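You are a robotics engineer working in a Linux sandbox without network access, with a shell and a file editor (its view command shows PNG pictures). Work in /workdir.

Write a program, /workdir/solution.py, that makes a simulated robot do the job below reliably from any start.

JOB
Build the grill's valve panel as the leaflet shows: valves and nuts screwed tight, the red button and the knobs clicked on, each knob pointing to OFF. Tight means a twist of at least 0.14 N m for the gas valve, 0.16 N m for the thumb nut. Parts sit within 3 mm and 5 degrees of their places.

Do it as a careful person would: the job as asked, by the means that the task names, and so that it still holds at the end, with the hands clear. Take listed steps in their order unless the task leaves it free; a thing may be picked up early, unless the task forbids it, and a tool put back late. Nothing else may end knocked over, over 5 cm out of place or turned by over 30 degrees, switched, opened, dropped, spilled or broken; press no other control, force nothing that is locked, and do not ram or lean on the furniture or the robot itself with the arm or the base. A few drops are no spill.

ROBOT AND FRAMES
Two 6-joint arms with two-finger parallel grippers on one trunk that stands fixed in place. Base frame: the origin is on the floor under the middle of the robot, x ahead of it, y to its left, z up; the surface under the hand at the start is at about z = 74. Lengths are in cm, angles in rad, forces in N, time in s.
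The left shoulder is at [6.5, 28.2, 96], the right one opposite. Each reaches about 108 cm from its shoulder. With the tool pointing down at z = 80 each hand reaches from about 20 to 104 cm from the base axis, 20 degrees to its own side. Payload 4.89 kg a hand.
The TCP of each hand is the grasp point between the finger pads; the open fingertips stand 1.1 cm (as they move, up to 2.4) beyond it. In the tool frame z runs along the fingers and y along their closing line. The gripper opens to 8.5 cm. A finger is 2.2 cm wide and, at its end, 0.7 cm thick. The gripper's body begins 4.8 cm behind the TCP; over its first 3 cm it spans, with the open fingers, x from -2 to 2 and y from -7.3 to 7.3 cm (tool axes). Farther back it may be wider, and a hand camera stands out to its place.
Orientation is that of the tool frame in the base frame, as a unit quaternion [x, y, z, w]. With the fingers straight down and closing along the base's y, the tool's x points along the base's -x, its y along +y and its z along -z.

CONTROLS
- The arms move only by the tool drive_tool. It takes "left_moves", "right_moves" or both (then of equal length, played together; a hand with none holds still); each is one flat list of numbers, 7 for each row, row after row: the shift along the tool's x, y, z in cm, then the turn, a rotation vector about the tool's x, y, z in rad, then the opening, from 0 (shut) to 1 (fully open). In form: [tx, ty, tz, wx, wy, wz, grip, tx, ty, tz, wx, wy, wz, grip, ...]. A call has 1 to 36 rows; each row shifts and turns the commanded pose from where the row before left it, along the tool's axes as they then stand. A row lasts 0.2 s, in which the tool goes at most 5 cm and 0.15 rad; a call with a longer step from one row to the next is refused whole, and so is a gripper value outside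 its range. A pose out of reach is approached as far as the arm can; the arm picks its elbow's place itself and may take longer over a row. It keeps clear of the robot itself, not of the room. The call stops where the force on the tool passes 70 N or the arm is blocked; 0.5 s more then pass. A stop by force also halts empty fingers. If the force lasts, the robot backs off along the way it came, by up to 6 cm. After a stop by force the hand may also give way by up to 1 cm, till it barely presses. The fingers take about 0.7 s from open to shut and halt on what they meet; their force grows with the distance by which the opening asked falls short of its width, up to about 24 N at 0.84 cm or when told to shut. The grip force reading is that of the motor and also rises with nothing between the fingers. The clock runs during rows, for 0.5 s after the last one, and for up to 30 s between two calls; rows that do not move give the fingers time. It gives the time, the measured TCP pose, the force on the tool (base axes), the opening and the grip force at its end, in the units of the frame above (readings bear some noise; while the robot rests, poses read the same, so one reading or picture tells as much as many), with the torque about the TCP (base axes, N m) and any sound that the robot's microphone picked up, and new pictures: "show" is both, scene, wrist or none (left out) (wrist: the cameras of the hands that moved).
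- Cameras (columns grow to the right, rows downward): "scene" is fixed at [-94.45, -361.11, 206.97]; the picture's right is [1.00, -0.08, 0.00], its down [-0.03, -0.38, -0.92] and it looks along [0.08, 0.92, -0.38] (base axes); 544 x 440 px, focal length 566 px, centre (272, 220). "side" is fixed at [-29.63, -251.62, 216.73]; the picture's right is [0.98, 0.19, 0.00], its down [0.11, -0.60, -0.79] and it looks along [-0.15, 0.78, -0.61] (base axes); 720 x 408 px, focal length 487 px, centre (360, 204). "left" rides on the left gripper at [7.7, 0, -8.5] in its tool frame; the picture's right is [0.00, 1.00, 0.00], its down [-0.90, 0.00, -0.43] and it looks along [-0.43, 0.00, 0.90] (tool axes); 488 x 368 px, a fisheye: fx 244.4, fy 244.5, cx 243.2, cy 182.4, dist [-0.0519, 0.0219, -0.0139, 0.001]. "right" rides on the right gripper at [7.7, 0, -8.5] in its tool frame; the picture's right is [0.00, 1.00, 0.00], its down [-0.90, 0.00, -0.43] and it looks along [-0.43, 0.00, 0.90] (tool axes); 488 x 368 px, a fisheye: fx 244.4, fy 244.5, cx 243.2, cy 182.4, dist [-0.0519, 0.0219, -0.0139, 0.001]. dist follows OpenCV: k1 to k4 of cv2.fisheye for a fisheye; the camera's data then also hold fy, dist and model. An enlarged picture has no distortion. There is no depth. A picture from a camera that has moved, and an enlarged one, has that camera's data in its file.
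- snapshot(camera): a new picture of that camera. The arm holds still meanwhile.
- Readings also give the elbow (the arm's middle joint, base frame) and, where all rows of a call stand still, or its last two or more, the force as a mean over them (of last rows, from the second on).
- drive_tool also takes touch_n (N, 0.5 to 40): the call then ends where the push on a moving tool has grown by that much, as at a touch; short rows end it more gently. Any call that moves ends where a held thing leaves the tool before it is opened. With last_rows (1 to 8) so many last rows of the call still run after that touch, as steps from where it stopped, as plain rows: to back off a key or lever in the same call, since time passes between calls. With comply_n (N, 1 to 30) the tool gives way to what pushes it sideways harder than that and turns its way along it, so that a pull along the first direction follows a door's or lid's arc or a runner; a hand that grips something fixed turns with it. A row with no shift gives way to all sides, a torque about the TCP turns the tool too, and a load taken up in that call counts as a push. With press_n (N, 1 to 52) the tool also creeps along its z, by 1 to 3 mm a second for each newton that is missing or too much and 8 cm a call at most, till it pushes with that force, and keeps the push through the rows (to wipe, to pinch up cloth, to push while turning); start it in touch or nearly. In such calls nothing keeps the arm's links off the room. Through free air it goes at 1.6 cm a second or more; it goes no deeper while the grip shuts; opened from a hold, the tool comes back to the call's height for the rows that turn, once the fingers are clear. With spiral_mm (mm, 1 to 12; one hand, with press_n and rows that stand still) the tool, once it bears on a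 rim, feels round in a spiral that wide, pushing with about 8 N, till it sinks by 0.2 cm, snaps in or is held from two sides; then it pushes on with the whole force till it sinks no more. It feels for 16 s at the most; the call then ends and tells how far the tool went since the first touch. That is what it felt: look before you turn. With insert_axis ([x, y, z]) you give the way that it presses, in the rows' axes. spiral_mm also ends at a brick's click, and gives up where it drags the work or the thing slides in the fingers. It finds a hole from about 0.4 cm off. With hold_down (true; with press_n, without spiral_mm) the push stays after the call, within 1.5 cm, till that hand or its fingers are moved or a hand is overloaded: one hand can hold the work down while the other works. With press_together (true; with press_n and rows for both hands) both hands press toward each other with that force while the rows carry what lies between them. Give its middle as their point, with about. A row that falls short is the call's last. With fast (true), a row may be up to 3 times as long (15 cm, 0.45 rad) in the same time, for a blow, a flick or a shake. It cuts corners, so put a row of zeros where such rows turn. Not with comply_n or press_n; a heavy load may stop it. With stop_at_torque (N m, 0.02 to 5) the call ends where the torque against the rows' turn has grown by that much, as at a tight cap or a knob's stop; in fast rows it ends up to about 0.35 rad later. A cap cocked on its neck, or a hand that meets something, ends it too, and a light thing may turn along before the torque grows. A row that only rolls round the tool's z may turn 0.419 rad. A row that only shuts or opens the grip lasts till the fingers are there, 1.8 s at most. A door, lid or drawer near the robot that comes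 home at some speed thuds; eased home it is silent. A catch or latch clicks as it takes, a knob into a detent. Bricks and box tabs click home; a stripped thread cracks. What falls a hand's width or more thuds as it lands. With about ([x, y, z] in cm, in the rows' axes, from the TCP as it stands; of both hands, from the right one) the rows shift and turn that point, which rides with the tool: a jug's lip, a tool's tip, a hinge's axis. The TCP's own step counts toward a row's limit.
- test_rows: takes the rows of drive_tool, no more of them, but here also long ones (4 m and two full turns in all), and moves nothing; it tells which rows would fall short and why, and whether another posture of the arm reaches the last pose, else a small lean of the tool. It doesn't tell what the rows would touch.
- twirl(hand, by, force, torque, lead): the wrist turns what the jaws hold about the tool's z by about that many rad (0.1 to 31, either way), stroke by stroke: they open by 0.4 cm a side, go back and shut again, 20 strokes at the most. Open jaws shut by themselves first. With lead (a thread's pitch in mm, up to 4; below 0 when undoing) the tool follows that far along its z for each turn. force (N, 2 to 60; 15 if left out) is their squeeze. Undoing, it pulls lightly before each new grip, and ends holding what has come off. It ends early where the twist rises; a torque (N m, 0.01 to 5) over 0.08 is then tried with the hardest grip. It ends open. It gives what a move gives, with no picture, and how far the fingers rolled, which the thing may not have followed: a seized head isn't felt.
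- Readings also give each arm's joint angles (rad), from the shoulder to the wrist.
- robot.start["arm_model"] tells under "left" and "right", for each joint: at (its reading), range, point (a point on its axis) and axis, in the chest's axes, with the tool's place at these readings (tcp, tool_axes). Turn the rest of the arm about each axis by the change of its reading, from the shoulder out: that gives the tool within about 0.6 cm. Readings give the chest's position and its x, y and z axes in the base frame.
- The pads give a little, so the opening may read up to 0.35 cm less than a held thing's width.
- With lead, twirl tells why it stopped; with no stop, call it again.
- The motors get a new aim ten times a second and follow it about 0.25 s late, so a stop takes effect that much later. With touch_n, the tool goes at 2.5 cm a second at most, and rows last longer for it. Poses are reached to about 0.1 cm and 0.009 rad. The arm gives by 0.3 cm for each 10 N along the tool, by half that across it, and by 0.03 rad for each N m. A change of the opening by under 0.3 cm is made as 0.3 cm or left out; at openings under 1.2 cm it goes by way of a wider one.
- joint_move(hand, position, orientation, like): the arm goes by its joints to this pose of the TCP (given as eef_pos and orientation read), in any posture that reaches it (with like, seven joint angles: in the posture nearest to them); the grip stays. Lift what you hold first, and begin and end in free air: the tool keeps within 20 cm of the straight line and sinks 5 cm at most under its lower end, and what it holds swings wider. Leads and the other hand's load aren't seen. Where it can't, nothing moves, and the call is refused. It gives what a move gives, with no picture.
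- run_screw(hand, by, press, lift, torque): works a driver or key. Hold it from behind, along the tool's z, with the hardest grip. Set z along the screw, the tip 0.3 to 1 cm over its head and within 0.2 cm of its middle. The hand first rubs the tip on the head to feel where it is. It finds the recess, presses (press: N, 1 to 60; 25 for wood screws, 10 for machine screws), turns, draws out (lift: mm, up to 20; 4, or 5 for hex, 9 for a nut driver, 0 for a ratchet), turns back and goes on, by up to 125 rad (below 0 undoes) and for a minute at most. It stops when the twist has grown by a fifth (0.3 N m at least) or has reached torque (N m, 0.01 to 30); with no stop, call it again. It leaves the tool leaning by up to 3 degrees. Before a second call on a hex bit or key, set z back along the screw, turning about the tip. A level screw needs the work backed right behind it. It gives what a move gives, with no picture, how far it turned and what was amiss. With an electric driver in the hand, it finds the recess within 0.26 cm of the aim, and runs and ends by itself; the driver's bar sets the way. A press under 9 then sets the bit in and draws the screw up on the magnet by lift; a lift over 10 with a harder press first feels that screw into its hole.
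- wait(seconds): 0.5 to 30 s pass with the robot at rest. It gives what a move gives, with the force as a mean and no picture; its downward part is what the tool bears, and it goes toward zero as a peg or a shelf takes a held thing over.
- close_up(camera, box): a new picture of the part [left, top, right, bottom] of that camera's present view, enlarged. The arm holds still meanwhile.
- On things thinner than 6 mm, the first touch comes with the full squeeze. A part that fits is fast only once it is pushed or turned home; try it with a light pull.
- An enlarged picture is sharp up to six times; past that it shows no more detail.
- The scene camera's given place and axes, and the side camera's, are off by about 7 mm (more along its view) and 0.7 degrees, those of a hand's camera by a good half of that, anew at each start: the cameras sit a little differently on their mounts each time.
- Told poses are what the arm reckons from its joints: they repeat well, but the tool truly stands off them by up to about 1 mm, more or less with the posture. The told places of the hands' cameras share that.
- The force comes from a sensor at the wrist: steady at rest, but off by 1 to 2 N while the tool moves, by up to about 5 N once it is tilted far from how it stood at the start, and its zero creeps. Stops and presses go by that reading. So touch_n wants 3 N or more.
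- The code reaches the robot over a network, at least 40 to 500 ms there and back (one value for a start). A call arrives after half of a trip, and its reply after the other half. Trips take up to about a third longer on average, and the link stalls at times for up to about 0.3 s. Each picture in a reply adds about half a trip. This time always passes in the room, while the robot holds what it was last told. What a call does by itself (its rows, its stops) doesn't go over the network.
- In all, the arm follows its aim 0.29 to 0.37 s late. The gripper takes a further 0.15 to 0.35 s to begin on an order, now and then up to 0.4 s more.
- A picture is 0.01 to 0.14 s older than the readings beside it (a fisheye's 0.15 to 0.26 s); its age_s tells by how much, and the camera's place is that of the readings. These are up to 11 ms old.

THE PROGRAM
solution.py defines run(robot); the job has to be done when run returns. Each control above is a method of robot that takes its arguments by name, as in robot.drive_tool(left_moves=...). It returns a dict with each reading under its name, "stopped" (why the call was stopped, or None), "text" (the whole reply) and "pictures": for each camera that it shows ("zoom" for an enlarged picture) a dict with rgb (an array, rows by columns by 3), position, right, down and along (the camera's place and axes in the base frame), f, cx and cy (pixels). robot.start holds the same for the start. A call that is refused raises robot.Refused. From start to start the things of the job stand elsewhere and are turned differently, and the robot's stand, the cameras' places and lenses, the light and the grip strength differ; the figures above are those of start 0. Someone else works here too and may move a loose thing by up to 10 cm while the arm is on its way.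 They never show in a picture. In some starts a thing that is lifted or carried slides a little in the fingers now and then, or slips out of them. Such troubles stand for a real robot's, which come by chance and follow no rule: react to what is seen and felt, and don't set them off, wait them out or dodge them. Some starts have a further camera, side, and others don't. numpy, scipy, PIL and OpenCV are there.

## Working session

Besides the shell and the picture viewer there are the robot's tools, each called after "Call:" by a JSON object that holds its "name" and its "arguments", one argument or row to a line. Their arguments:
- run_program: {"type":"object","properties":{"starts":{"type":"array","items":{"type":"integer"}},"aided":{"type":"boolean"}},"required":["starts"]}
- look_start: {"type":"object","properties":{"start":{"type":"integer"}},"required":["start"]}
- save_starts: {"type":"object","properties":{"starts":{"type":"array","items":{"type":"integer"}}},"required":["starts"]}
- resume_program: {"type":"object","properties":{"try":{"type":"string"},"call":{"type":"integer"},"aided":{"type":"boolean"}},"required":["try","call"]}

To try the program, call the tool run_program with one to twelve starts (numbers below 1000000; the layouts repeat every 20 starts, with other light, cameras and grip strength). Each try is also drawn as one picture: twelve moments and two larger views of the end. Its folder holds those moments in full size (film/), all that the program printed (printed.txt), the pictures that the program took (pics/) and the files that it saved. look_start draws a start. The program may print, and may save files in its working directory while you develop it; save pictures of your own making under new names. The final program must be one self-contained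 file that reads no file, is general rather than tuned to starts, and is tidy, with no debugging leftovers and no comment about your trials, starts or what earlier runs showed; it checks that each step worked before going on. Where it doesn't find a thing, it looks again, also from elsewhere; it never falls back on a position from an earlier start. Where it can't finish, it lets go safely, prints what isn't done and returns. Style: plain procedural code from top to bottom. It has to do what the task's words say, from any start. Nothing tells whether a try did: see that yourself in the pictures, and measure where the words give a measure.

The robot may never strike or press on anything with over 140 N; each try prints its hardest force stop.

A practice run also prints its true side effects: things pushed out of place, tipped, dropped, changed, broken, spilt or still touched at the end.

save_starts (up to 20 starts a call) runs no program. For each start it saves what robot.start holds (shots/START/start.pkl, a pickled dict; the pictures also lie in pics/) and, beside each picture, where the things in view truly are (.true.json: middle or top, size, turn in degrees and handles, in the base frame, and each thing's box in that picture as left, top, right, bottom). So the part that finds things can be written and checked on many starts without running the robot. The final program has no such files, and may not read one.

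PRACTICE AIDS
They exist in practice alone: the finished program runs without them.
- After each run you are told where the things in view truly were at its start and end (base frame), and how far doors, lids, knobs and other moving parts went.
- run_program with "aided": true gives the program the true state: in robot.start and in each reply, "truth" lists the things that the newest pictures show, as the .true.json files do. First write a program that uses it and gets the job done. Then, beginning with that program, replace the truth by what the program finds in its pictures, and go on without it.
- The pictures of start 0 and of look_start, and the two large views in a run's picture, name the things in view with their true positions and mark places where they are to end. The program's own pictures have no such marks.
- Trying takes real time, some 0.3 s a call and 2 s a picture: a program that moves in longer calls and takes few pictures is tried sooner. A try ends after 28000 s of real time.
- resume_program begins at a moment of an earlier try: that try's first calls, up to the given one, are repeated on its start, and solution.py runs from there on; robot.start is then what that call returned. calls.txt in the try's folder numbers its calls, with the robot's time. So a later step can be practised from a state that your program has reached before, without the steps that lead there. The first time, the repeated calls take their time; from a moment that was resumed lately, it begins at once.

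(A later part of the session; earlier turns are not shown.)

View /workdir/view/a.png

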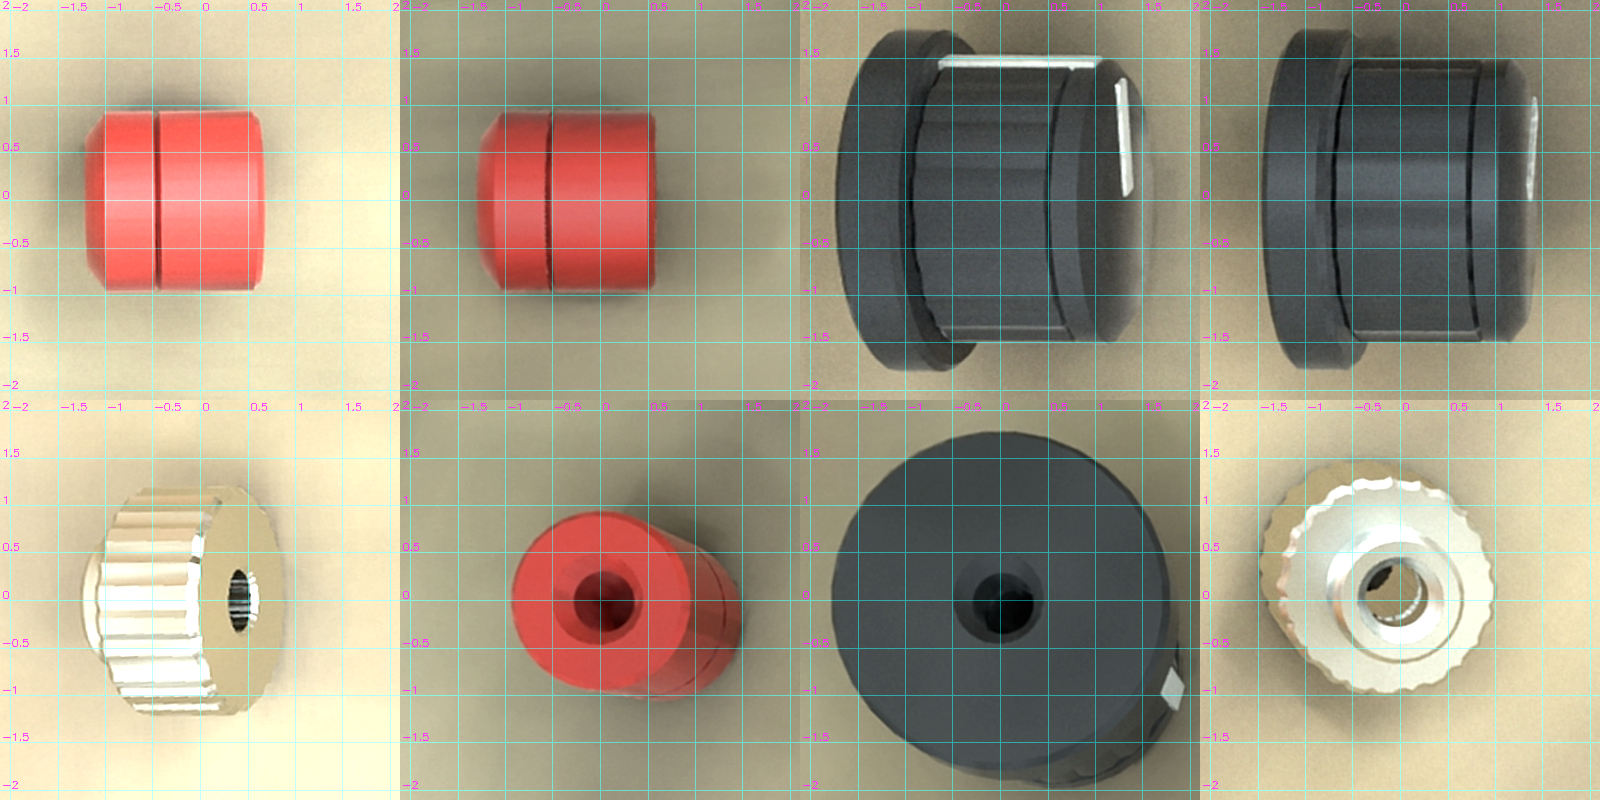

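```bash
cd /workdir; ls; wc -l src/*.py tools/*; cat src/a_head.py src/b_geom.py src/c_shape.py src/d_parts.py
```

```text
pics
runs
shots
solution.py
src
start0
tools
view
   10 src/a_head.py
   56 src/b_geom.py
   95 src/c_shape.py
   86 src/d_parts.py
  130 src/e_fit.py
  152 src/f_find.py
  212 src/g_arm.py
   76 src/h_room.py
   99 src/i_look.py
  167 src/j_hand.py
  213 src/k_steps.py
   68 tools/debug.py
   42 tools/dev.py
   38 tools/dims.py
   52 tools/explib.py
   19 tools/layouts.py
    2 tools/mk.sh
   16 tools/mont.py
   27 tools/sift_cal.py
   22 tools/slip.py
   16 tools/stats.py
    8 tools/sv.py
   15 tools/truth.py
 1621 total
import cv2
import numpy as np
from scipy.spatial import cKDTree
from scipy.spatial.transform import Rotation


class Trouble(Exception):
    """A step did not go as planned."""


# ---------------------------------------------------------------------------
# Poses (4 x 4 matrices, cm)
# ---------------------------------------------------------------------------


def frame(position=(0, 0, 0), turn=(0, 0, 0)):
    """A pose from a position and a rotation vector."""
    pose = np.eye(4)
    pose[:3, :3] = Rotation.from_rotvec(turn).as_matrix()
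    pose[:3, 3] = position
    return pose


def upright(position, yaw=0.0):
    return frame(position, (0, 0, yaw))


def inverse(pose):
    return np.linalg.inv(pose)


def carry(pose, points):
    """Points of the pose's own frame, given in the frame around it."""
    return np.asarray(points, float) @ pose[:3, :3].T + pose[:3, 3]


def shifted(pose, shift):
    moved = pose.copy()
    moved[:3, 3] += shift
    return moved


def yaw_of(pose):
    return np.arctan2(pose[1, 0], pose[0, 0])


def tilt_of(pose):
    return np.arccos(np.clip(pose[2, 2], -1, 1))


def turn_of(pose):
    return Rotation.from_matrix(pose[:3, :3]).as_rotvec()


def wrap(angle):
    return (angle + np.pi) % (2 * np.pi) - np.pi


def norm(vectors):
    return np.linalg.norm(vectors, axis=-1)


def unit(vectors):
    return vectors / (norm(vectors)[..., None] + 1e-12)


# ---------------------------------------------------------------------------
# Shapes: convex solids, with points along their edges
# ---------------------------------------------------------------------------


def solid(low, high, smooth=False, trust=(1, 1, 1), spacing=0.2):
    """A convex solid between two level outlines that run counter-clockwise.

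    trust weighs the edges of its bottom, its sides and its top in a fit.
    """
    low, high = np.asarray(low, float), np.asarray(high, float)
    sides = unit(np.cross(np.roll(low, -1, 0) - low, high - low))
    up = np.array([0.0, 0.0, 1.0])
    edges = []
    for i in range(len(low)):
        k = (i + 1) % len(low)
        for start, end, face, sharp, weight in (
                (low[i], low[k], -up, True, trust[0]),
                (low[i], high[i], sides[i - 1], not smooth, trust[1]),
                (high[i], high[k], up, True, trust[2])):
            count = max(1, round(norm(end - start) / spacing))
            if weight:
                edges += [[*(start + (end - start) * (n + 0.5) / count), *unit(end - start),
                           *sides[i], *face, sharp, weight] for n in range(count)]
    normals = np.vstack([sides, up, -up])
    offsets = np.sum(normals * np.vstack([low, high[0], low[0]]), 1)
    return {"edges": np.reshape(edges, (-1, 14)), "normals": normals, "offsets": offsets,
            "corners": np.vstack([low, high])}


def outline(radius, z, corners=32):
    angles = (np.arange(corners) + 0.5) * 2 * np.pi / corners
    return np.stack([radius * np.cos(angles), radius * np.sin(angles), np.full(corners, z)], 1)


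def cylinder(radius, z0, z1, top=None, trust=(1, 1, 1)):
    return solid(outline(radius, z0), outline(top or radius, z1), True, trust)


def disc(radius, z, trust=1):
    """The rim of a hole in a top face."""
    return cylinder(radius, z - 0.001, z, trust=(0, 0, trust))


def block(x0, x1, y0, y1, z0, z1, trust=(1, 1, 1), spacing=0.4):
    low, high = ([(x0, y0, z), (x1, y0, z), (x1, y1, z), (x0, y1, z)] for z in (z0, z1))
    return solid(low, high, False, trust, spacing)


def placed(shape, pose):
    """The solids of a shape, carried to a pose."""
    moved = []
    for part in shape:
        edges = part["edges"].copy()
        edges[:, :12] = (edges[:, :12].reshape(-1, 3) @ pose[:3, :3].T).reshape(-1, 12)
        edges[:, :3] += pose[:3, 3]
        normals = part["normals"] @ pose[:3, :3].T
        moved.append({"edges": edges, "normals": normals, "corners": carry(pose, part["corners"]),
                      "offsets": part["offsets"] + normals @ pose[:3, 3]})
    return moved


def row(shape, places):
    """Copies of a shape at places along x."""
    return [part for x in places for part in placed(shape, frame((x, 0, 0)))]


def corners_of(shape, pose):
    return carry(pose, np.vstack([part["corners"] for part in shape]))


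def filled(shape):
    """Points that fill a shape."""
    clouds = []
    for part in shape:
        spans = zip(part["corners"].min(0), part["corners"].max(0))
        grid = np.meshgrid(*[np.linspace(low, high, min(40, 2 + int((high - low) / 0.4))) for low, high in spans])
        grid = np.stack(grid, -1).reshape(-1, 3)
        clouds += [part["corners"], grid[np.all(grid @ part["normals"].T < part["offsets"] + 0.01, 1)]]
    return np.vstack(clouds)


def hidden(points, eye, shape):
    """Which points a solid of the shape hides from the eye."""
    covered = np.zeros(len(points), bool)
    for part in shape:
        room = part["offsets"] - 0.012 - points @ part["normals"].T
        rate = (eye - points) @ part["normals"].T
        share = room / np.where(np.abs(rate) < 1e-9, 1e-9, rate)
        enter = np.where(rate < 0, share, 0).max(1)
        leave = np.where(rate >= 0, share, 1).min(1)
        covered |= np.maximum(enter, 0) < np.minimum(leave, 1)
    return covered


# ---------------------------------------------------------------------------
# The parts and the hand. A part's origin is the middle of its underside.
# ---------------------------------------------------------------------------

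TABLE = 74.0

# Along the manifold, and along the plate, whose OFF marks lie toward +y.
STUDS, IGNITER, POSTS = (-8.8, -2.4, 4.0), 9.4, (-13.6, 13.6)


def pin(radius, foot, shoulder, tip, tip_radius):
    """A round pin that narrows from its shoulder to a flat tip."""
    return [cylinder(radius, foot, shoulder, trust=(0.3, 1, 0.3)),
            cylinder(radius, shoulder, tip, top=tip_radius, trust=(0, 0, 1))]


# What the parts go onto, at its height above the manifold's feet.
STUD = [cylinder(0.485, 4.5, 5.55, trust=(0.3, 1, 0)), cylinder(0.4, 5.55, 5.8, trust=(0.3, 1, 1))]
SCREW = pin(0.305, 8.03, 8.63, 8.8, 0.2)
PIN = [disc(0.61, 8.23), *pin(0.305, 8.23, 8.87, 9.13, 0.162)]
STEM = [disc(0.605, 8.4), *pin(0.3, 8.4, 9.48, 9.8, 0.162)]

MANIFOLD = [
    block(-14.5, 14.5, -1.78, 1.78, 0.7, 3.62, trust=(0, 0, 0.15)),
    *row([block(-1.4, 1.4, -5.2, 5.2, 0.1, 0.73, trust=(0, 0, 0.1))], (-11.5, 11.5)),
    *placed([cylinder(0.45, 1.8, 4.4, trust=(0, 0.3, 0.3))], frame((-6.0, 0, 2.25), (-np.pi / 2, 0, 0))),
    *row([cylinder(1.155, 3.7, 4.5), *STUD], STUDS),
    *row([cylinder(0.65, 3.7, 7.7), *SCREW], POSTS),
    *row([cylinder(0.72, 3.7, 8.0, trust=(1, 1, 0)), cylinder(0.72, 8.0, 8.22, top=0.61, trust=(0, 0.5, 0)), *PIN],
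         [IGNITER])]
PLATE = [
    block(-15.3, 15.3, -2.9, 2.9, 0, 1.7, trust=(0, 0, 1)),
    *row([disc(0.82, 1.7)], (*STUDS, IGNITER)),
    *row([disc(0.37, 1.7)], POSTS)]
BOARD = [block(-8.5, 8.5, -2.5, 2.5, 0, 1.0, trust=(0, 0, 1)),
         *row([cylinder(0.9, 1.0, 2.0, trust=(0, 0, 0)), cylinder(0.45, 2.0, 2.6, trust=(0, 0, 0))], (-5.8, 0, 5.8))]
LEAFLET = [solid([(-21, -15.3, 0), (21, -15.3, 0), (21, 4, 0), (-21, 4, 0)],
                 [(-21, -10.4, 26.5), (21, -10.4, 26.5), (21, -10.1, 26.5), (-21, -10.1, 26.5)], spacing=1.0)]
WASHER = [cylinder(1.14, 0, 0.38), disc(0.62, 0.4, trust=0.5)]
VALVE = [
    solid(outline(1.485, 0, 6), outline(1.485, 2.0, 6), spacing=0.15),
    solid(outline(1.485, 2.0, 6), outline(1.2, 2.21, 6), trust=(0, 1, 1), spacing=0.15),
    cylinder(0.735, 2.21, 3.15, trust=(0.5, 1, 0)),
    cylinder(0.735, 3.15, 3.39, top=0.605, trust=(0, 1, 0)),
    *placed(STEM, frame((0, 0, -5.0)))]
NUT = [cylinder(0.75, 0, 0.53, trust=(0.5, 0.5, 0)), cylinder(1.178, 0.53, 1.4), disc(0.342, 1.41)]
KNOB = [
    cylinder(1.8, 0, 0.46),
    cylinder(1.46, 0.46, 2.2, top=1.51, trust=(0.3, 0.5, 1)),
    block(-0.173, 0.173, 0.1, 1.31, 2.37, 2.38, trust=(0, 0, 1), spacing=0.08)]
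BUTTON = [cylinder(0.956, 0, 1.54)]

# What each part goes onto, and the height of its underside once it is home.
SEATS = {"washer": (STUD, 4.53), "valve": (STUD, 4.98), "plate": (STEM, 6.33),
         "nut": (SCREW, 8.03), "knob": (STEM, 8.4), "button": (PIN, 8.4)}
SHAPES = {"manifold": MANIFOLD, "plate": PLATE, "leaflet": LEAFLET, "board": BOARD,
          "washer": WASHER, "valve": VALVE, "nut": NUT, "knob": KNOB, "button": BUTTON}


def finger_tip(width):
    """How far the fingertips stand beyond the TCP at this opening."""
    return np.interp(width, (1.8, 3.0, 4.2, 5.8, 6.8, 8.5), (2.44, 2.39, 2.23, 1.96, 1.71, 1.1))


def finger_shape(width):
    """What hides things from the hand's camera, with a margin, in the tool frame."""
    tip, side, unseen = finger_tip(width), width / 2, (0, 0, 0)
    finger = [block(-1.2, 1.2, side - 0.08, side + 1.0, tip - 4, tip + 0.08, unseen),
              block(-1.6, 1.6, side + 0.3, side + 2.5, tip - 6, tip - 1.8, unseen)]
    return [*finger, *placed(finger, upright((0, 0, 0), np.pi)), block(-2.1, 2.1, -7.3, 7.3, -9, -4.6, unseen)]


def hand_balls(width):
    """Balls (x, y, z, radius) that fill the hand, in the tool frame."""
    tip = finger_tip(width)
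    finger = ((0.38, 0.4, 0.42, 0.7), (0.38, 0.4, 0.42, 0), (0.62, 1.2, 0.65, 0.5),
              (0.7, 2.2, 0.72, 0.45), (0.78, 3.3, 0.8, 0.5), (2.0, 5.0, 1.35, 0.6))
    balls = [(i * x, k * (width / 2 + y), tip - back, radius)
             for y, back, radius, x in finger for i in (-1, 1) for k in (-1, 1)]
    palm = [(0, y, -6.8, 2.1) for y in (-5.2, -2.6, 0, 2.6, 5.2)]
    body = [(0, 0, -10.5, 3.9), (0, 0, -14, 3.9), (0, 0, -18, 4.2), (0, 0, -24.2, 6)]
    cable = [(-4.3, 0, -9.2, 1.4), (-4.3, 0, -11.2, 1.4)]
    camera = [(8.2, -0.8, -9.8, 2.1), (8.2, 0.8, -9.8, 2.1), (5.2, 0, -11.5, 1.8)]
    return np.array(balls + palm + body + cable + camera)
```

```bash
cd /workdir; cat src/e_fit.py src/f_find.py
```

```text
# ---------------------------------------------------------------------------
# Pictures, and fitting a shape's edges to them
# ---------------------------------------------------------------------------


def as_view(picture, tool, width, mount):
    """A picture with what is needed to measure in it; mount is the camera's offset on the hand."""
    told = np.eye(4)
    axes = np.stack([picture["right"], picture["down"], picture["along"]], 1)
    told[:3, :3] = Rotation.from_matrix(axes).as_matrix()
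    told[:3, 3] = picture["position"]
    view = {key: picture.get(key) for key in ("rgb", "f", "fy", "cx", "cy", "dist")}
    view.update(told=told, mount=mount, tool=tool, fingers=placed(finger_shape(width), tool),
                tone=cv2.GaussianBlur(np.sqrt(picture["rgb"].astype(np.float32) + 8), (0, 0), 0.9))
    return view


def camera_of(view):
    return view["told"] @ frame(view["mount"][:3], view["mount"][3:])


def project(view, points, camera=None):
    """The pixels of points in the base frame."""
    local = carry(inverse(camera_of(view) if camera is None else camera), points)
    if view["dist"] is None:
        flat = local[..., :2] / np.maximum(local[..., 2:], 1e-3)
    else:
        angle = np.minimum(np.arctan2(norm(local[..., :2]), local[..., 2]), 1.4)
        bend = np.polyval([*view["dist"][::-1], 1], angle ** 2)
        flat = unit(local[..., :2]) * (angle * bend)[..., None]
    return flat * (view["f"], view["fy"] or view["f"]) + (view["cx"] - 0.5, view["cy"] - 0.5)


def in_picture(view, pixels, margin=3):
    height, width = view["rgb"].shape[:2]
    inside = np.all((pixels > margin) & (pixels < (width - 1 - margin, height - 1 - margin)), -1)
    if view["dist"] is not None:
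        inside &= norm(pixels - (view["cx"], view["cy"])) < 0.96 * view["f"]
    return inside


def sample(image, pixels):
    """The image's values at an array of pixels with two or more axes."""
    grid = pixels.reshape(pixels.shape[0], -1, 2).astype(np.float32)
    values = cv2.remap(image, grid[..., 0], grid[..., 1], cv2.INTER_LINEAR, borderMode=cv2.BORDER_REPLICATE)
    return values.reshape(pixels.shape[:-1] + image.shape[2:])


def visible_edges(view, shape, pose, cover=()):
    """Edge points of the shape that the view can show: place, pixel, normal, trust, pixels per cm."""
    edges = np.vstack([part["edges"] for part in shape])
    eye = camera_of(view)[:3, 3]
    own_eye = carry(inverse(pose), eye)
    facing = [np.sum((own_eye - edges[:, :3]) * edges[:, k:k + 3], 1) > 0 for k in (6, 9)]
    edges = edges[np.where(edges[:, 12] > 0, facing[0] | facing[1], facing[0] ^ facing[1])]
    edges = edges[in_picture(view, project(view, carry(pose, edges[:, :3])))]
    edges = edges[~hidden(edges[:, :3], own_eye, shape)]
    edges = edges[~hidden(carry(pose, edges[:, :3]), eye, [*view["fingers"], *cover])]
    points = carry(pose, edges[:, :3])
    pixels = project(view, points)
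    along = (project(view, carry(pose, edges[:, :3] + 0.01 * edges[:, 3:6])) - pixels) / 0.01
    across = unit(np.cross(edges[:, 3:6] @ pose[:3, :3].T, points - eye))
    normals = unit(along[:, ::-1] * (1, -1))
    scale = np.abs(np.sum((project(view, points + 0.01 * across) - pixels) * normals, 1)) / 0.01
    return edges[:, :3], pixels, normals, edges[:, 13] * np.minimum(1, 1.5 * norm(along) / scale), scale


def edge_offsets(view, pixels, normals, spread):
    """How far along each normal the picture has an edge, within about spread pixels, and how surely."""
    reach = int(np.ceil(2.5 * spread.max())) + 2
    steps = np.arange(-reach, reach + 1)
    lines = pixels[:, None] + steps[:, None] * normals[:, None]
    aside = 1.2 * (normals[:, ::-1] * (1, -1))[:, None]
    profile = sum(sample(view["tone"], lines + k * aside) for k in (-1, 0, 1)) / 3
    slope = norm(profile[:, 2:] - profile[:, :-2]) / 2
    before, here, after = slope[:, :-2], slope[:, 1:-1], slope[:, 2:]
    offsets = steps[2:-2] + np.clip(0.5 * (before - after) / (before - 2 * here + after - 1e-9), -0.5, 0.5)
    strength = np.where((here >= before) & (here > after), here ** 2 / (here ** 2 + 0.12 ** 2), 0)
    weights = strength * np.sqrt(here) * np.exp(-0.5 * (offsets / spread[:, None]) ** 2)
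    total = weights.sum(1)
    return (weights * offsets).sum(1) / (total + 1e-9), total / (total + 0.15)


def nudged(pose, change):
    """The pose shifted, and turned about its own origin, along the base axes."""
    moved = shifted(pose, change[:3])
    moved[:3, :3] = frame(turn=change[3:6])[:3, :3] @ pose[:3, :3]
    return moved


def fit(views, shape, pose, freedom, slack=0.3, cover=(), mount_freedom=None):
    """Move the shape till its edges lie on those of the views; gives the pose and the share that match.

    freedom is how far each of the six shifts and turns may be expected to go, slack how far
    (cm) the edges may be off at first. With mount_freedom, the camera's mount is fitted too.
    """
    freedom = np.concatenate([freedom, np.zeros(6) if mount_freedom is None else mount_freedom])
    free = np.flatnonzero(freedom)
    mount = views[0]["mount"]
    first_pose, first_mount, change = pose, mount.copy(), np.zeros(12)
    match = 0.0
    for width in [*np.geomspace(slack, 0.02, 3 + int(3 * np.log(slack / 0.02))), 0.02, 0.02]:
        system, target = np.diag(freedom[free] ** -2.0), -change[free] / freedom[free] ** 2
        found, sought = 0.0, 1e-9
        for view in views:
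            points, pixels, normals, trust, scale = visible_edges(view, shape, pose, cover)
            if len(points) < 4:
                continue
            spread = np.maximum(width * scale, 0.9)
            offsets, sure = edge_offsets(view, pixels, normals, spread)
            rates = []
            for step in 1e-4 * np.eye(12)[free]:
                camera = camera_of(view) @ frame(step[6:9], step[9:])
                moved = project(view, carry(nudged(pose, step), points), camera)
                rates.append(np.sum((moved - pixels) * normals, 1) / 1e-4)
            rates = np.reshape(rates, (len(free), len(points)))
            weighted = rates * trust * sure / (2 * spread) ** 2
            system, target = system + weighted @ rates.T, target + weighted @ offsets
            found, sought = found + trust @ sure, sought + trust.sum()
        change[free] += np.linalg.solve(system, target)
        pose, match = nudged(first_pose, change), found / max(sought, 12)
        mount[:] = first_mount + change[6:]
    return pose, match


def best_fit(views, shape, poses, freedom, slack, cover=()):
    """The best of the fits from each of the poses."""
    return max((fit(views, shape, pose, freedom, slack, cover) for pose in poses), key=lambda found: found[1])


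# ---------------------------------------------------------------------------
# Finding things on the table
# ---------------------------------------------------------------------------

CELL = 0.3
GRID = np.stack(np.meshgrid(np.arange(12, 100, CELL), np.arange(-60, 75, CELL), [TABLE], indexing="ij"), -1)[:, :, 0]

# Logarithms of red to green, green to blue and brightness, less those of the table.
COLOURS = {
    "table": ((-0.06, -0.05, -0.4), (0.05, 0.07, 0.27)),
    "manifold": ((-0.17, -0.28, -0.25), (-0.05, -0.09, 0.35)),
    "plate": ((-0.45, -0.18, -0.6), (-0.16, 0.02, 0.4)),
    "leaflet": ((-0.4, -0.3, -1.5), (0.0, -0.06, 0.7)),
    "board": ((0.04, 0.06, -0.8), (0.7, 0.25, 0.35)),
    "washer": ((0.22, 0.02, -0.9), (0.7, 0.25, 0.2)),
    "valve": ((-0.05, 0.25, -1.0), (0.3, 1.5, 0.7)),
    "nut": ((-0.14, -0.26, -0.2), (0.0, -0.05, 0.7)),
    "knob": ((-0.18, -0.3, -1.5), (-0.03, -0.08, -0.22)),
    "button": ((0.35, -0.28, -1.0), (1.1, 0.02, 0.2))}
# The patch of colour that a thing shows from above: length, width and height.
PATCHES = {
    "manifold": (29, 3.6, 3.6), "plate": (30.6, 5.8, 1.7), "leaflet": (42, 8, 0), "board": (17, 5, 1.0),
    "washer": (2.2, 2.2, 0.3), "valve": (2.8, 2.8, 1.7), "nut": (2.2, 2.2, 1.3), "knob": (3.0, 3.0, 1.8),
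    "button": (1.8, 1.8, 1.3)}
LYING = frame(turn=(0, np.pi / 2, 0))


def tinted(view):
    """The view's colours against the table's, and which of its pixels can show the table."""
    if "tint" not in view:
        eye, usable = camera_of(view)[:3, 3], np.zeros(view["rgb"].shape[:2], np.uint8)
        usable[in_picture(view, np.indices(usable.shape[::-1]).T)] = 1
        for part in view["fingers"]:
            pixels = project(view, filled([part])).astype(np.int32)
            cv2.fillConvexPoly(usable, cv2.convexHull(pixels), 0)
        red, green, blue = cv2.split(np.log(cv2.GaussianBlur(view["rgb"].astype(np.float32), (0, 0), 0.8) + 12))
        tint = cv2.merge([red - green, green - blue, green])
        pixels = project(view, GRID[45:190:3, 110:350:3])
        near = (sample(usable, pixels) > 0) & (norm(GRID[45:190:3, 110:350:3, :2] - eye[:2]) < 35)
        colours = sample(tint, pixels)[near]
        typical = np.median(colours, 0)
        for reach in (0.1, 0.05, 0.03):
            misfit = norm((colours - typical)[:, :2])
            typical = np.median(colours[misfit <= max(reach, np.percentile(misfit, 20))], 0)
        view.update(tint=tint - typical, usable=cv2.erode(usable, np.ones((7, 7))).astype(np.float32))
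    return view["tint"], view["usable"]


def top_views(views, colour, height):
    """For each view and each cell of the grid: whether it has the colour at that height, and the view's weight."""
    shares, weights = [], []
    for view in views:
        tint, usable = tinted(view)
        points, (low, high) = GRID + (0, 0, height), COLOURS[colour]
        pixels = project(view, points)
        shares.append(sample(np.all((tint > low) & (tint < high), -1).astype(np.float32), pixels))
        weights.append(sample(usable, pixels) * unit(camera_of(view)[:3, 3] - points)[..., 2] ** 12)
    return np.array(shares), np.array(weights, np.float32)


def top_view(views, colour, height):
    shares, weights = top_views(views, colour, height)
    return np.sum(shares * weights, 0) / (weights.sum(0) + 0.01)


def likely_places(views, kind, allowed, lift=0.0):
    """Poses on the table, best first, over which a patch like this kind's stands out."""
    length, width, height = PATCHES[kind]
    share, bare = top_view(views, kind, height + lift), top_view(views, "table", height + lift)
    reach = np.arange(-int((length / 2 + 3) / CELL), int((length / 2 + 3) / CELL) + 1) * CELL
    x, y = np.meshgrid(reach, reach, indexing="ij")
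    yaws, scores = np.arange(0, np.pi, 0.04) if length > width else [0.0], []
    for yaw in yaws:
        along, across = x * np.cos(yaw) + y * np.sin(yaw), y * np.cos(yaw) - x * np.sin(yaw)
        outside = np.maximum(abs(along) - length / 2, abs(across) - width / 2)
        if length == width:
            outside = np.hypot(x, y) - width / 2
        rim = (outside > 0.3) & (outside < 1.8) & ((across > 0) | (kind != "leaflet"))
        inner, rim = (outside < 0) / np.sum(outside < 0), rim / rim.sum()
        around = 1 if kind == "washer" else np.minimum(1, 0.2 + 1.2 * cv2.filter2D(bare, -1, rim))
        scores.append(cv2.filter2D(share, -1, inner - rim) * around)
    score, turn, places = np.max(scores, 0) * allowed, np.argmax(scores, 0), []
    while len(places) < 8 and score.max() > 0.15:
        cell = np.unravel_index(score.argmax(), score.shape)
        places.append((upright(GRID[cell] + (0, 0, lift), yaws[turn[cell]]), score[cell]))
        score[norm(GRID - GRID[cell]) < max(width, length / 2)] = 0
    return places


def resting_poses(kind, place):
    """The ways in which a thing may rest where its patch was seen."""
    if kind in ("manifold", "plate"):
        return [place, place @ upright((0, 0, 0), np.pi)]
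    if kind == "valve":
        lying = frame((-1.3, 0, 1.286)) @ LYING
        return ([place @ upright((0, 0, 0), yaw) @ lying for yaw in np.arange(16) * np.pi / 8]
                + [place @ upright((0, 0, 0), yaw) for yaw in np.arange(3) * np.pi / 9])
    return [place]


def nearest_views(views, pose, count):
    seeing = [view for view in views if sample(tinted(view)[1], project(view, pose[None, None, :3, 3]))[0, 0] > 0.5]
    return sorted(seeing, key=lambda view: norm((camera_of(view) - pose)[:2, 3]))[:count]


def footprint(things, margin):
    """The cells of the grid under or near these things."""
    free = np.ones(GRID.shape[:2], np.uint8)
    for thing in things:
        for part in thing["shape"]:
            cells = (corners_of([part], thing["pose"]) - GRID[0, 0])[:, 1::-1] / CELL
            cv2.fillConvexPoly(free, cv2.convexHull(np.round(cells).astype(np.int32)), 0)
    return cv2.distanceTransform(free, cv2.DIST_L2, 5) * CELL <= margin


def candidates(views, kind, shape, places):
    """Things of this kind fitted at the places, the most convincing first."""
    found = []
    for place, score in places:
        near = nearest_views(views, place, 2)
        if near and score > 0.3:
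            pose, match = best_fit(near, shape, resting_poses(kind, place), (1, 1, 0.1, 0, 0, 0.2), 0.4)
            found.append({"kind": kind, "shape": shape, "pose": pose, "match": match, "score": score})
    return sorted(found, key=lambda thing: -thing["match"] * thing["score"])


def find_things(views, assembly, loose):
    """The manifold with all that is mounted on it, the furnishings, and the loose parts named in the list."""
    places = likely_places(views, "manifold", True)
    if "plate" not in loose:
        lift = SEATS["plate"][1]
        places = [(shifted(place, (0, 0, -lift)), score) for place, score in likely_places(views, "plate", True, lift)]
    things = candidates(views, "manifold", assembly, places[:2])[:1]
    for kind in ("plate", "leaflet", "board", "washer", "valve", "button", "knob", "nut"):
        count = loose.count(kind) if kind in SEATS else 1
        if count:
            taken = footprint([thing for thing in things if (thing["kind"], kind) != ("board", "washer")], 0.6)
            places = likely_places(views, kind, ~taken, 2.0 if kind == "washer" else 0)
            things += candidates(views, kind, SHAPES[kind], places[:count + 1])[:count]
    return things


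def clutter_of(views, things):
    """Points over whatever else stands on the table; the wider it is, the taller it is taken to be."""
    shares, weights = top_views(views, "table", 0)
    bare = np.take_along_axis(shares, weights.argmax(0)[None], 0)[0] > 0.5
    tall = [thing for thing in things if thing["kind"] == "manifold"]
    taken = ~bare & (weights.max(0) > 0.02) & ~footprint(things, 1.5) & ~footprint(tall, 4.5)
    depth = cv2.distanceTransform(taken.astype(np.uint8), cv2.DIST_L2, 5) * CELL
    return GRID[taken] + np.outer(np.minimum(3 + 1.8 * depth[taken], 28), (0, 0, 1))
```

```bash
cd /workdir; cat src/g_arm.py src/h_room.py src/i_look.py
```

```text
# ---------------------------------------------------------------------------
# Moving the arms
# ---------------------------------------------------------------------------

DOWN = np.diag([-1.0, 1.0, -1.0, 1.0])
FULL_WIDTH = 8.5
# The front and the top of the beam that carries the arms, with a margin.
STAND = (17.0, 84.0)


def pointing_down(position, yaw=0.0):
    """The tool's pose with the fingers down; at yaw 0 the camera is on the robot's side."""
    return upright(position, yaw) @ DOWN


def note(arm, reply):
    """Keep the arm's readings from a reply."""
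    side = arm["side"]
    arm["tool"] = frame(reply[side + "_eef_pos"], Rotation.from_quat(reply[side + "_orientation"]).as_rotvec())
    arm["joints"] = np.array(reply[side + "_joint angles"])
    arm["width"] = reply[side + "_grip_width"]
    arm["force"] = np.array(reply[side + "_force"])
    arm["torque"] = np.array(reply[side + "_torque"])
    if arm["load"] and "snap" in str(reply.get("heard")):
        arm["load"]["clicked"] = True
    return reply


def new_arm(robot, side):
    model, chest = robot.start["arm_model"][side], np.array(robot.start["chest position"])
    arm = {"robot": robot, "side": side, "outward": 1 if side == "left" else -1, "model": model, "chest": chest,
           "base": chest + model["point"][0], "mount": np.zeros(6), "calibrated": False, "opening": FULL_WIDTH,
           "load": None, "swing": 0.0, "barred": []}
    note(arm, robot.start)
    arm["aim"] = arm["tool"]
    return arm


def holds(arm, kind):
    return arm["load"] is not None and arm["load"]["kind"] == kind


def linkage(arm, joints):
    """The tool's pose, and a point and the axis of each joint, at these joint angles."""
    model, carried, points, axes = arm["model"], frame(arm["chest"]), [], []
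    for point, axis, turn in zip(np.array(model["point"]), np.array(model["axis"]), joints - model["at"]):
        points.append(carry(carried, point))
        axes.append(carried[:3, :3] @ axis)
        step = np.eye(4)
        step[:3, :3] = cv2.Rodrigues(axis * turn)[0]
        step[:3, 3] = point - step[:3, :3] @ point
        carried = carried @ step
    tool = frame(model["tcp"])
    tool[:3, :3] = np.transpose(model["tool_axes"])
    return carried @ tool, np.array(points), np.array(axes)


def joints_for(arm, goal):
    """Joint angles for a tool pose, in the posture that the arm began in; None if it is too far."""
    joints = np.array(arm["model"]["at"])
    tool, points, axes = linkage(arm, joints)
    bearings = [np.arctan2(*(pose[1::-1, 3] - points[0, 1::-1])) for pose in (tool, goal)]
    joints[0] += axes[0, 2] * (bearings[1] - bearings[0])
    joints[6] += turn_of(inverse(linkage(arm, joints)[0]) @ goal)[2] * np.sign(axes[6] @ tool[:3, 2])
    for _ in range(25):
        tool, points, axes = linkage(arm, joints)
        miss = np.concatenate([(goal - tool)[:3, 3] / 40, turn_of(goal @ inverse(tool))])
        if norm(miss) < 1e-4:
            joints[6] = wrap(joints[6])
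            return joints
        rates = np.vstack([np.cross(axes, tool[:3, 3] - points).T / 40, axes.T])
        step = np.linalg.solve(rates.T @ rates + 1e-4 * np.eye(7), rates.T @ miss)
        joints += step * min(1, 0.5 / np.abs(step).max())
    return None


def reaches(arm, tool):
    """Whether the joints allow this pose, clear of the table, the upper arm, the stand and the other arm's base."""
    joints = joints_for(arm, tool)
    ways = [offset(tool, pose) for pose in arm["barred"]]
    if joints is None or any(norm(way[:2]) < 4 and norm(way[3:]) < 0.3 for way in ways):
        return False
    low, high = np.transpose(arm["model"]["range"])
    spare = np.array([0.1, 0.1, -1, 0.12, 0.1, 0.1, 0.15])
    _, points, axes = linkage(arm, joints)
    shoulder, upper_arm, wrist = points[1], np.cross(axes[3], np.cross(points[3] - points[1], axes[3])), points[4:]
    balls = hand_balls(FULL_WIDTH)
    middles, radii = carry(tool, balls[:, :3]), balls[:, 3:]
    return (np.all((joints > low + spare) & (joints < high - spare))
            and wrist[0, 2] > TABLE + 14
            and np.all(norm(middles[:, None] - np.linspace(shoulder, shoulder + upper_arm, 12)) - radii > 8.6)
            and np.all(np.any((middles - radii)[:, ::2] > STAND, 1))
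            and norm(wrist[:, :2] - arm["base"][:2] * (1, -1)).min() > 21)


def rows_for(arm, poses):
    steps = [inverse(before) @ pose for before, pose in zip([arm["aim"], *poses], poses)]
    rows = [[*step[:3, 3], *turn_of(step), arm["opening"] / FULL_WIDTH] for step in steps]
    return {arm["side"] + "_moves": np.ravel(rows).tolist()}


def offset(pose, goal):
    """The shift and the turn, along the base axes, from the pose to the goal."""
    return np.concatenate([(goal - pose)[:3, 3], turn_of(goal @ inverse(pose))])


def drive(arm, poses, **options):
    """Play a list of tool poses as rows, at the arm's present opening; gives the last reply."""
    for first in range(0, len(poses), 36):
        batch = poses[first:first + 36]
        reply = note(arm, arm["robot"].drive_tool(**rows_for(arm, batch), **options))
        lag = offset(batch[-1], arm["tool"])
        if reply["stopped"] or "press_n" in options or norm(lag[:3]) > 0.2 or norm(lag[3:]) > 0.012:
            arm["aim"] = arm["tool"]
        else:
            arm["aim"] = nudged(batch[-1], 0.25 * lag)
        if arm["load"] and (arm["width"] < 1 or "left the tool" in (reply["stopped"] or "")):
            lost, arm["load"] = arm["load"], None
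            raise Trouble(f"the {lost['kind']} slipped out of the fingers")
        if "out of reach" in reply["text"] and not reply["stopped"] and norm(lag[:3]) > 0.3:
            arm["barred"].append(batch[-1])
        if reply["stopped"] or norm(lag[:3]) > 1 or norm(lag[3:]) > 0.1:
            break
    return reply


def line(arm, start, goal, pace):
    """Poses along a straight line, pace cm apart at most; the wrist turns the way that its joints allow."""
    way = offset(start, goal)
    ends = [joints_for(arm, pose) if norm(way[:2]) > 5 or norm(way[3:]) > 0.3 else None for pose in (start, goal)]
    by_joints = ends[0] is not None and ends[1] is not None
    sweep = norm(way[3:]) + (np.sum(np.abs(ends[1] - ends[0])[[0, 5, 6]]) if by_joints else 0)
    fine = []
    for share in np.linspace(0, 1, 4 + int(norm(way[:3]) / pace * 4 + sweep / 0.03))[1:-1]:
        pose = nudged(start, share * way)
        if by_joints:
            pose[:3, :3] = linkage(arm, ends[0] + share * (ends[1] - ends[0]))[0][:3, :3]
        fine.append(pose)
    poses = [start]
    for pose, following in zip(fine, [*fine[1:], goal]):
        step = offset(poses[-1], following)
        if norm(step[:3]) > pace or norm(step[3:]) > 0.14:
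            poses.append(pose)
    return [*poses[1:], goal]


def route(arm, goals, pace):
    poses = [arm["aim"]]
    for goal in goals:
        poses += line(arm, poses[-1], goal, pace)
    return poses[1:]


def move(arm, *goals, pace=4.0, rest=1):
    """Go through the goals in straight lines and rest some rows at the last."""
    reply = drive(arm, route(arm, goals, pace) + [goals[-1]] * rest)
    if not reply["stopped"] and 0.3 < norm(offset(arm["tool"], goals[-1])[:3]) < 1.5:
        reply = drive(arm, route(arm, goals[-1:], pace) + [goals[-1]] * rest)
    miss = offset(arm["tool"], goals[-1])
    if reply["stopped"] or norm(miss[:3]) > 0.6 or norm(miss[3:]) > 0.06:
        raise Trouble(f"the {arm['side']} hand stopped short: {reply['stopped'] or 'out of reach'}")


def feel(arm, goal, force, pace):
    """Go toward the goal till the tool meets something; gives how far above the goal it ended."""
    drive(arm, route(arm, [goal], pace), touch_n=force)
    return (arm["tool"] - goal)[2, 3]


def press(arm, force, **options):
    """Push down with this force; the arm gives by 0.03 cm for each newton."""
    drive(arm, [arm["aim"]] * 6, press_n=force, **options)
    arm["aim"] = shifted(arm["tool"], (0, 0, -0.03 * arm["force"][2]))


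def set_fingers(arm, width):
    arm["opening"] = min(width, FULL_WIDTH)
    drive(arm, [arm["aim"]] * 3)


def settle(arm, goal):
    """Go to the goal and trim the tool's place till it reads within a few tenths of a millimetre."""
    move(arm, goal, pace=1.5)
    for _ in range(3):
        miss = offset(arm["tool"], goal)
        if norm(miss[:2]) < 0.06 and norm(miss[3:]) < (0.005 if holds(arm, "plate") else 0.012):
            return
        drive(arm, [nudged(arm["aim"], 0.7 * miss)])


def snapshot(arm):
    picture = arm["robot"].snapshot(camera=arm["side"])["pictures"][arm["side"]]
    arm["lens"] = as_view(picture, arm["tool"], arm["width"], arm["mount"])
    if arm["load"]:
        arm["lens"]["fingers"] += placed(arm["load"]["shape"], arm["tool"] @ arm["hold"])
    arm["camera"] = inverse(arm["tool"]) @ arm["lens"]["told"]
    return arm["lens"]


def close_up(arm, points, margin=0.8):
    """An enlarged picture that holds the points, with a margin in cm."""
    lens, camera = arm["lens"], arm["tool"] @ arm["camera"] @ frame(arm["mount"][:3], arm["mount"][3:])
    pixels = project(lens, points, camera)
    middle = (pixels.min(0) + pixels.max(0)) / 2
    half = max(40, np.ptp(pixels, axis=0).max() / 2 + margin * lens["f"] / norm(points - camera[:3, 3]).min())
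    size = np.array(lens["rgb"].shape[1::-1])
    middle = np.clip(middle, 20, size - 20)
    box = np.concatenate([np.maximum(middle - half, 0), np.minimum(middle + half, size)])
    picture = arm["robot"].close_up(camera=arm["side"], box=[int(x) for x in box])["pictures"]["zoom"]
    return as_view(picture, arm["tool"], arm["width"], arm["mount"])


# ---------------------------------------------------------------------------
# Room for the hand
# ---------------------------------------------------------------------------

HIGH = TABLE + 32
AMPLE = 1.5


def obstacles(bench, without=None):
    clouds = [carry(thing["pose"], filled(thing["shape"])) for thing in bench["things"] if thing is not without]
    return cKDTree(np.vstack([*clouds, bench["clutter"]]))


def clearance(room, pose, balls):
    return np.min(room.query(carry(pose, balls[:, :3]), distance_upper_bound=10)[0] - balls[:, 3])


def roomiest(arm, room, tools, width):
    """Of the tool poses within reach, the one that leaves the hand most room, and that room."""
    balls = hand_balls(width)
    gaps = np.array([min(clearance(room, tool, balls), AMPLE) for tool in tools])
    for k in np.argsort([0.1 * norm(turn_of(tool @ DOWN)) for tool in tools] - gaps):
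        if reaches(arm, tools[k]) and reaches(arm, shifted(tools[k], (0, 0, 8))):
            return tools[k], gaps[k]
    return None, -np.inf


def at_height(pose, height):
    return shifted(pose, (0, 0, height - pose[2, 3]))


def raised(pose, height):
    return at_height(pose, max(height, pose[2, 3]))


def park(arm, swing=0.0):
    """Rest the hand at its own side, with the arm swung back by that much."""
    spots = [upright(arm["base"], turn * arm["outward"]) @ pointing_down((47, 17 * arm["outward"], HIGH - arm["base"][2]))
             for turn in np.linspace(arm["swing"], swing, 2 + int(abs(swing - arm["swing"]) / 0.3))]
    if norm(offset(arm["tool"], spots[-1])) > 1:
        move(arm, raised(arm["aim"], HIGH), *spots)
        arm["swing"] = swing


def call_on(bench, arm, goal):
    """Clear the way for this arm: the other one parks, and swings back if the goal is near its shoulder."""
    other = next(other for other in bench["arms"] if other is not arm)
    park(other, 1.75 if norm(goal[:2, 3] - other["base"][:2]) < 52 else other["swing"])
    if arm["swing"]:
        park(arm)


def clear_height(room, pose, balls, gap):
    """The height from which upward the hand is clear of everything, and that gap over the table."""
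    floor = TABLE + gap - np.min(balls[:, :3] @ pose[2, :3] - balls[:, 3])
    for height in np.arange(floor, HIGH, 1.5)[::-1]:
        if clearance(room, at_height(pose, height), balls) < 2:
            return height + 1.5
    return floor


def travel(bench, arm, goal):
    """Go to the goal over whatever is in the way; a load is carried low, so that it cannot fall far."""
    call_on(bench, arm, goal)
    room, balls = obstacles(bench, arm["load"]), hand_balls(max(arm["width"], arm["opening"]))
    poses = [arm["aim"], *line(arm, arm["aim"], goal, 4)]
    heights = np.array([pose[2, 3] for pose in poses])
    if arm["load"]:
        balls = np.vstack([balls, np.pad(carry(arm["hold"], filled(arm["load"]["shape"])[::7]), ((0, 0), (0, 1)))])
        heights[1:-1] = TABLE
    heights = np.maximum(heights, [clear_height(room, pose, balls, 3 if arm["load"] else 6.5) for pose in poses])
    apart = np.abs(np.arange(len(poses)) - np.arange(len(poses))[:, None])
    heights = np.max(heights - 2.5 * np.maximum(apart - 1, 0), 1)
    move(arm, *[at_height(pose, height) for pose, height in zip(poses, heights)], goal, rest=2)


# ---------------------------------------------------------------------------
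# Looking at the table and at single things
# ---------------------------------------------------------------------------

GOOD_MATCH = 0.55
LEVEL = (0.5, 0.5, 0.1, 0, 0, 0.1)
ANY_WAY = (0.3, 0.3, 0.2, 0.05, 0.05, 0.1)


def first(bench, kind):
    return next((thing for thing in bench["things"] if thing["kind"] == kind), None)


def take_stock(bench):
    """Note what lies where in the pictures of the last survey."""
    assembly, todo = bench["assembly"], bench["todo"]
    if bench["on_pin"]:
        (kind, x), todo = todo[0], todo[1:]
        assembly = assembly + placed(SHAPES[kind], frame((x, 0, SEATS[kind][1])))
    things = find_things(bench["views"], assembly, [kind for kind, _ in todo])
    loads = [arm["load"] for arm in bench["arms"] if arm["load"]]
    bench["things"], bench["clutter"] = loads + things, clutter_of(bench["views"], things)
    bench["spots"] += [corners_of(thing["shape"], thing["pose"]) for thing in things if thing["kind"] != "leaflet"]
    if not first(bench, "manifold"):
        bench["on_pin"] = None
        raise Trouble("the manifold is not to be seen")
    first(bench, "manifold")["shape"] = bench["assembly"]


def survey(bench):
    """Photograph the table from above with both hands, from other places each time."""
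    turn = 2.4 * bench["surveys"]
    ahead, aside = min(bench["surveys"], 1) * np.array([4 * np.cos(turn), 5 * np.sin(turn)])
    bench["views"], bench["surveys"] = [], bench["surveys"] + 1
    for arm in bench["arms"]:
        for x, y in ((63, 36), (63, 10), (41, 10), (41, 36)):
            spot = pointing_down((x + ahead, (y + aside) * arm["outward"], HIGH))
            call_on(bench, arm, spot)
            move(arm, raised(arm["aim"], HIGH), spot, rest=2)
            bench["views"].append(snapshot(arm))
    take_stock(bench)


def half_views(arm, pose, top):
    """Enlarged pictures of the two halves of the plate or the manifold."""
    return [close_up(arm, carry(pose, [(x, y, top) for x in (0, end) for y in (-2.9, 2.9)])) for end in (-15, 15)]


def calibrate(bench, arm):
    """Find how the camera sits on the hand, from views of the plate with the hand turned and tilted."""
    plate, pairs = first(bench, "plate"), []
    if plate is None:
        raise Trouble("the plate is not to be seen")
    side = np.copysign(1.5, plate["pose"][1, 3])
    for yaw, lean in ((-side, 0), (0, 0), (side, 0), (side, -0.5)):
        travel(bench, arm, upright(plate["pose"][:3, 3], yaw) @ frame(turn=(0, lean, 0)) @ pointing_down((0, 0, 14)))
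        pairs.append(half_views(arm, plate["pose"], 1.7))
    arm["mount"][:] = 0
    pose = fit(sum(pairs, []), PLATE, plate["pose"], (1, 1, 0.15, 0, 0, 0.1), 0.7,
               mount_freedom=(0.4, 0.4, 0.4, 0.01, 0.01, 0.01))[0]
    for pair in pairs:
        own_pose, match = fit(pair, PLATE, pose, LEVEL, 0.15)
        if match < GOOD_MATCH or norm(offset(pose, own_pose)) > 0.25:
            arm["mount"][:] = 0
            raise Trouble("the pictures of the plate disagree")
    plate["pose"], arm["calibrated"] = pose, True


def pointer_found(view, pose):
    """The knob's pose, turned so that its pointer lies on the bright mark."""
    yaws = np.arange(0, 2 * np.pi, 0.04)
    marks = [carry(pose @ upright((0, 0, 0), yaw), [(0, y, 2.38) for y in (0.5, 0.7, 0.9, 1.1)]) for yaw in yaws]
    brightness = sample(view["tone"], project(view, np.array(marks))).sum((1, 2))
    smooth = sum(np.roll(brightness, k) for k in range(-4, 5))
    return pose @ upright((0, 0, 0), yaws[smooth.argmax()])


def measure(arm, thing, freedom=LEVEL):
    """Correct a thing's pose from enlarged pictures."""
    kind, shape, pose = thing["kind"], thing["shape"], thing["pose"]
    views = half_views(arm, pose, 1.7) if kind == "plate" else [close_up(arm, corners_of(shape, pose), 1.5)]
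    pose, match = best_fit(views, shape, resting_poses(kind, pose) if kind == "plate" else [pose], freedom, 0.5)
    if kind == "knob":
        pose, match = fit(views, shape, pointer_found(views[0], pose), freedom, 0.08)
    if match < GOOD_MATCH:
        raise Trouble(f"the {kind} is not where it should be")
    thing["pose"] = pose


def measure_manifold(bench, arm, pivot, cover=()):
    """Correct the pose of the manifold, which may have turned about a place along it; gives whether it was found."""
    manifold, about = first(bench, "manifold"), frame((pivot, 0, 0))
    poses = [manifold["pose"] @ about @ upright((0, 0, 0), turn) @ inverse(about) for turn in np.arange(-3, 2) * 0.045]
    pose, match = best_fit(half_views(arm, manifold["pose"], 6.5), manifold["shape"], poses, LEVEL, 0.35, cover)
    if match > GOOD_MATCH + 0.05:
        manifold["pose"] = pose
    return match > GOOD_MATCH + 0.05
```

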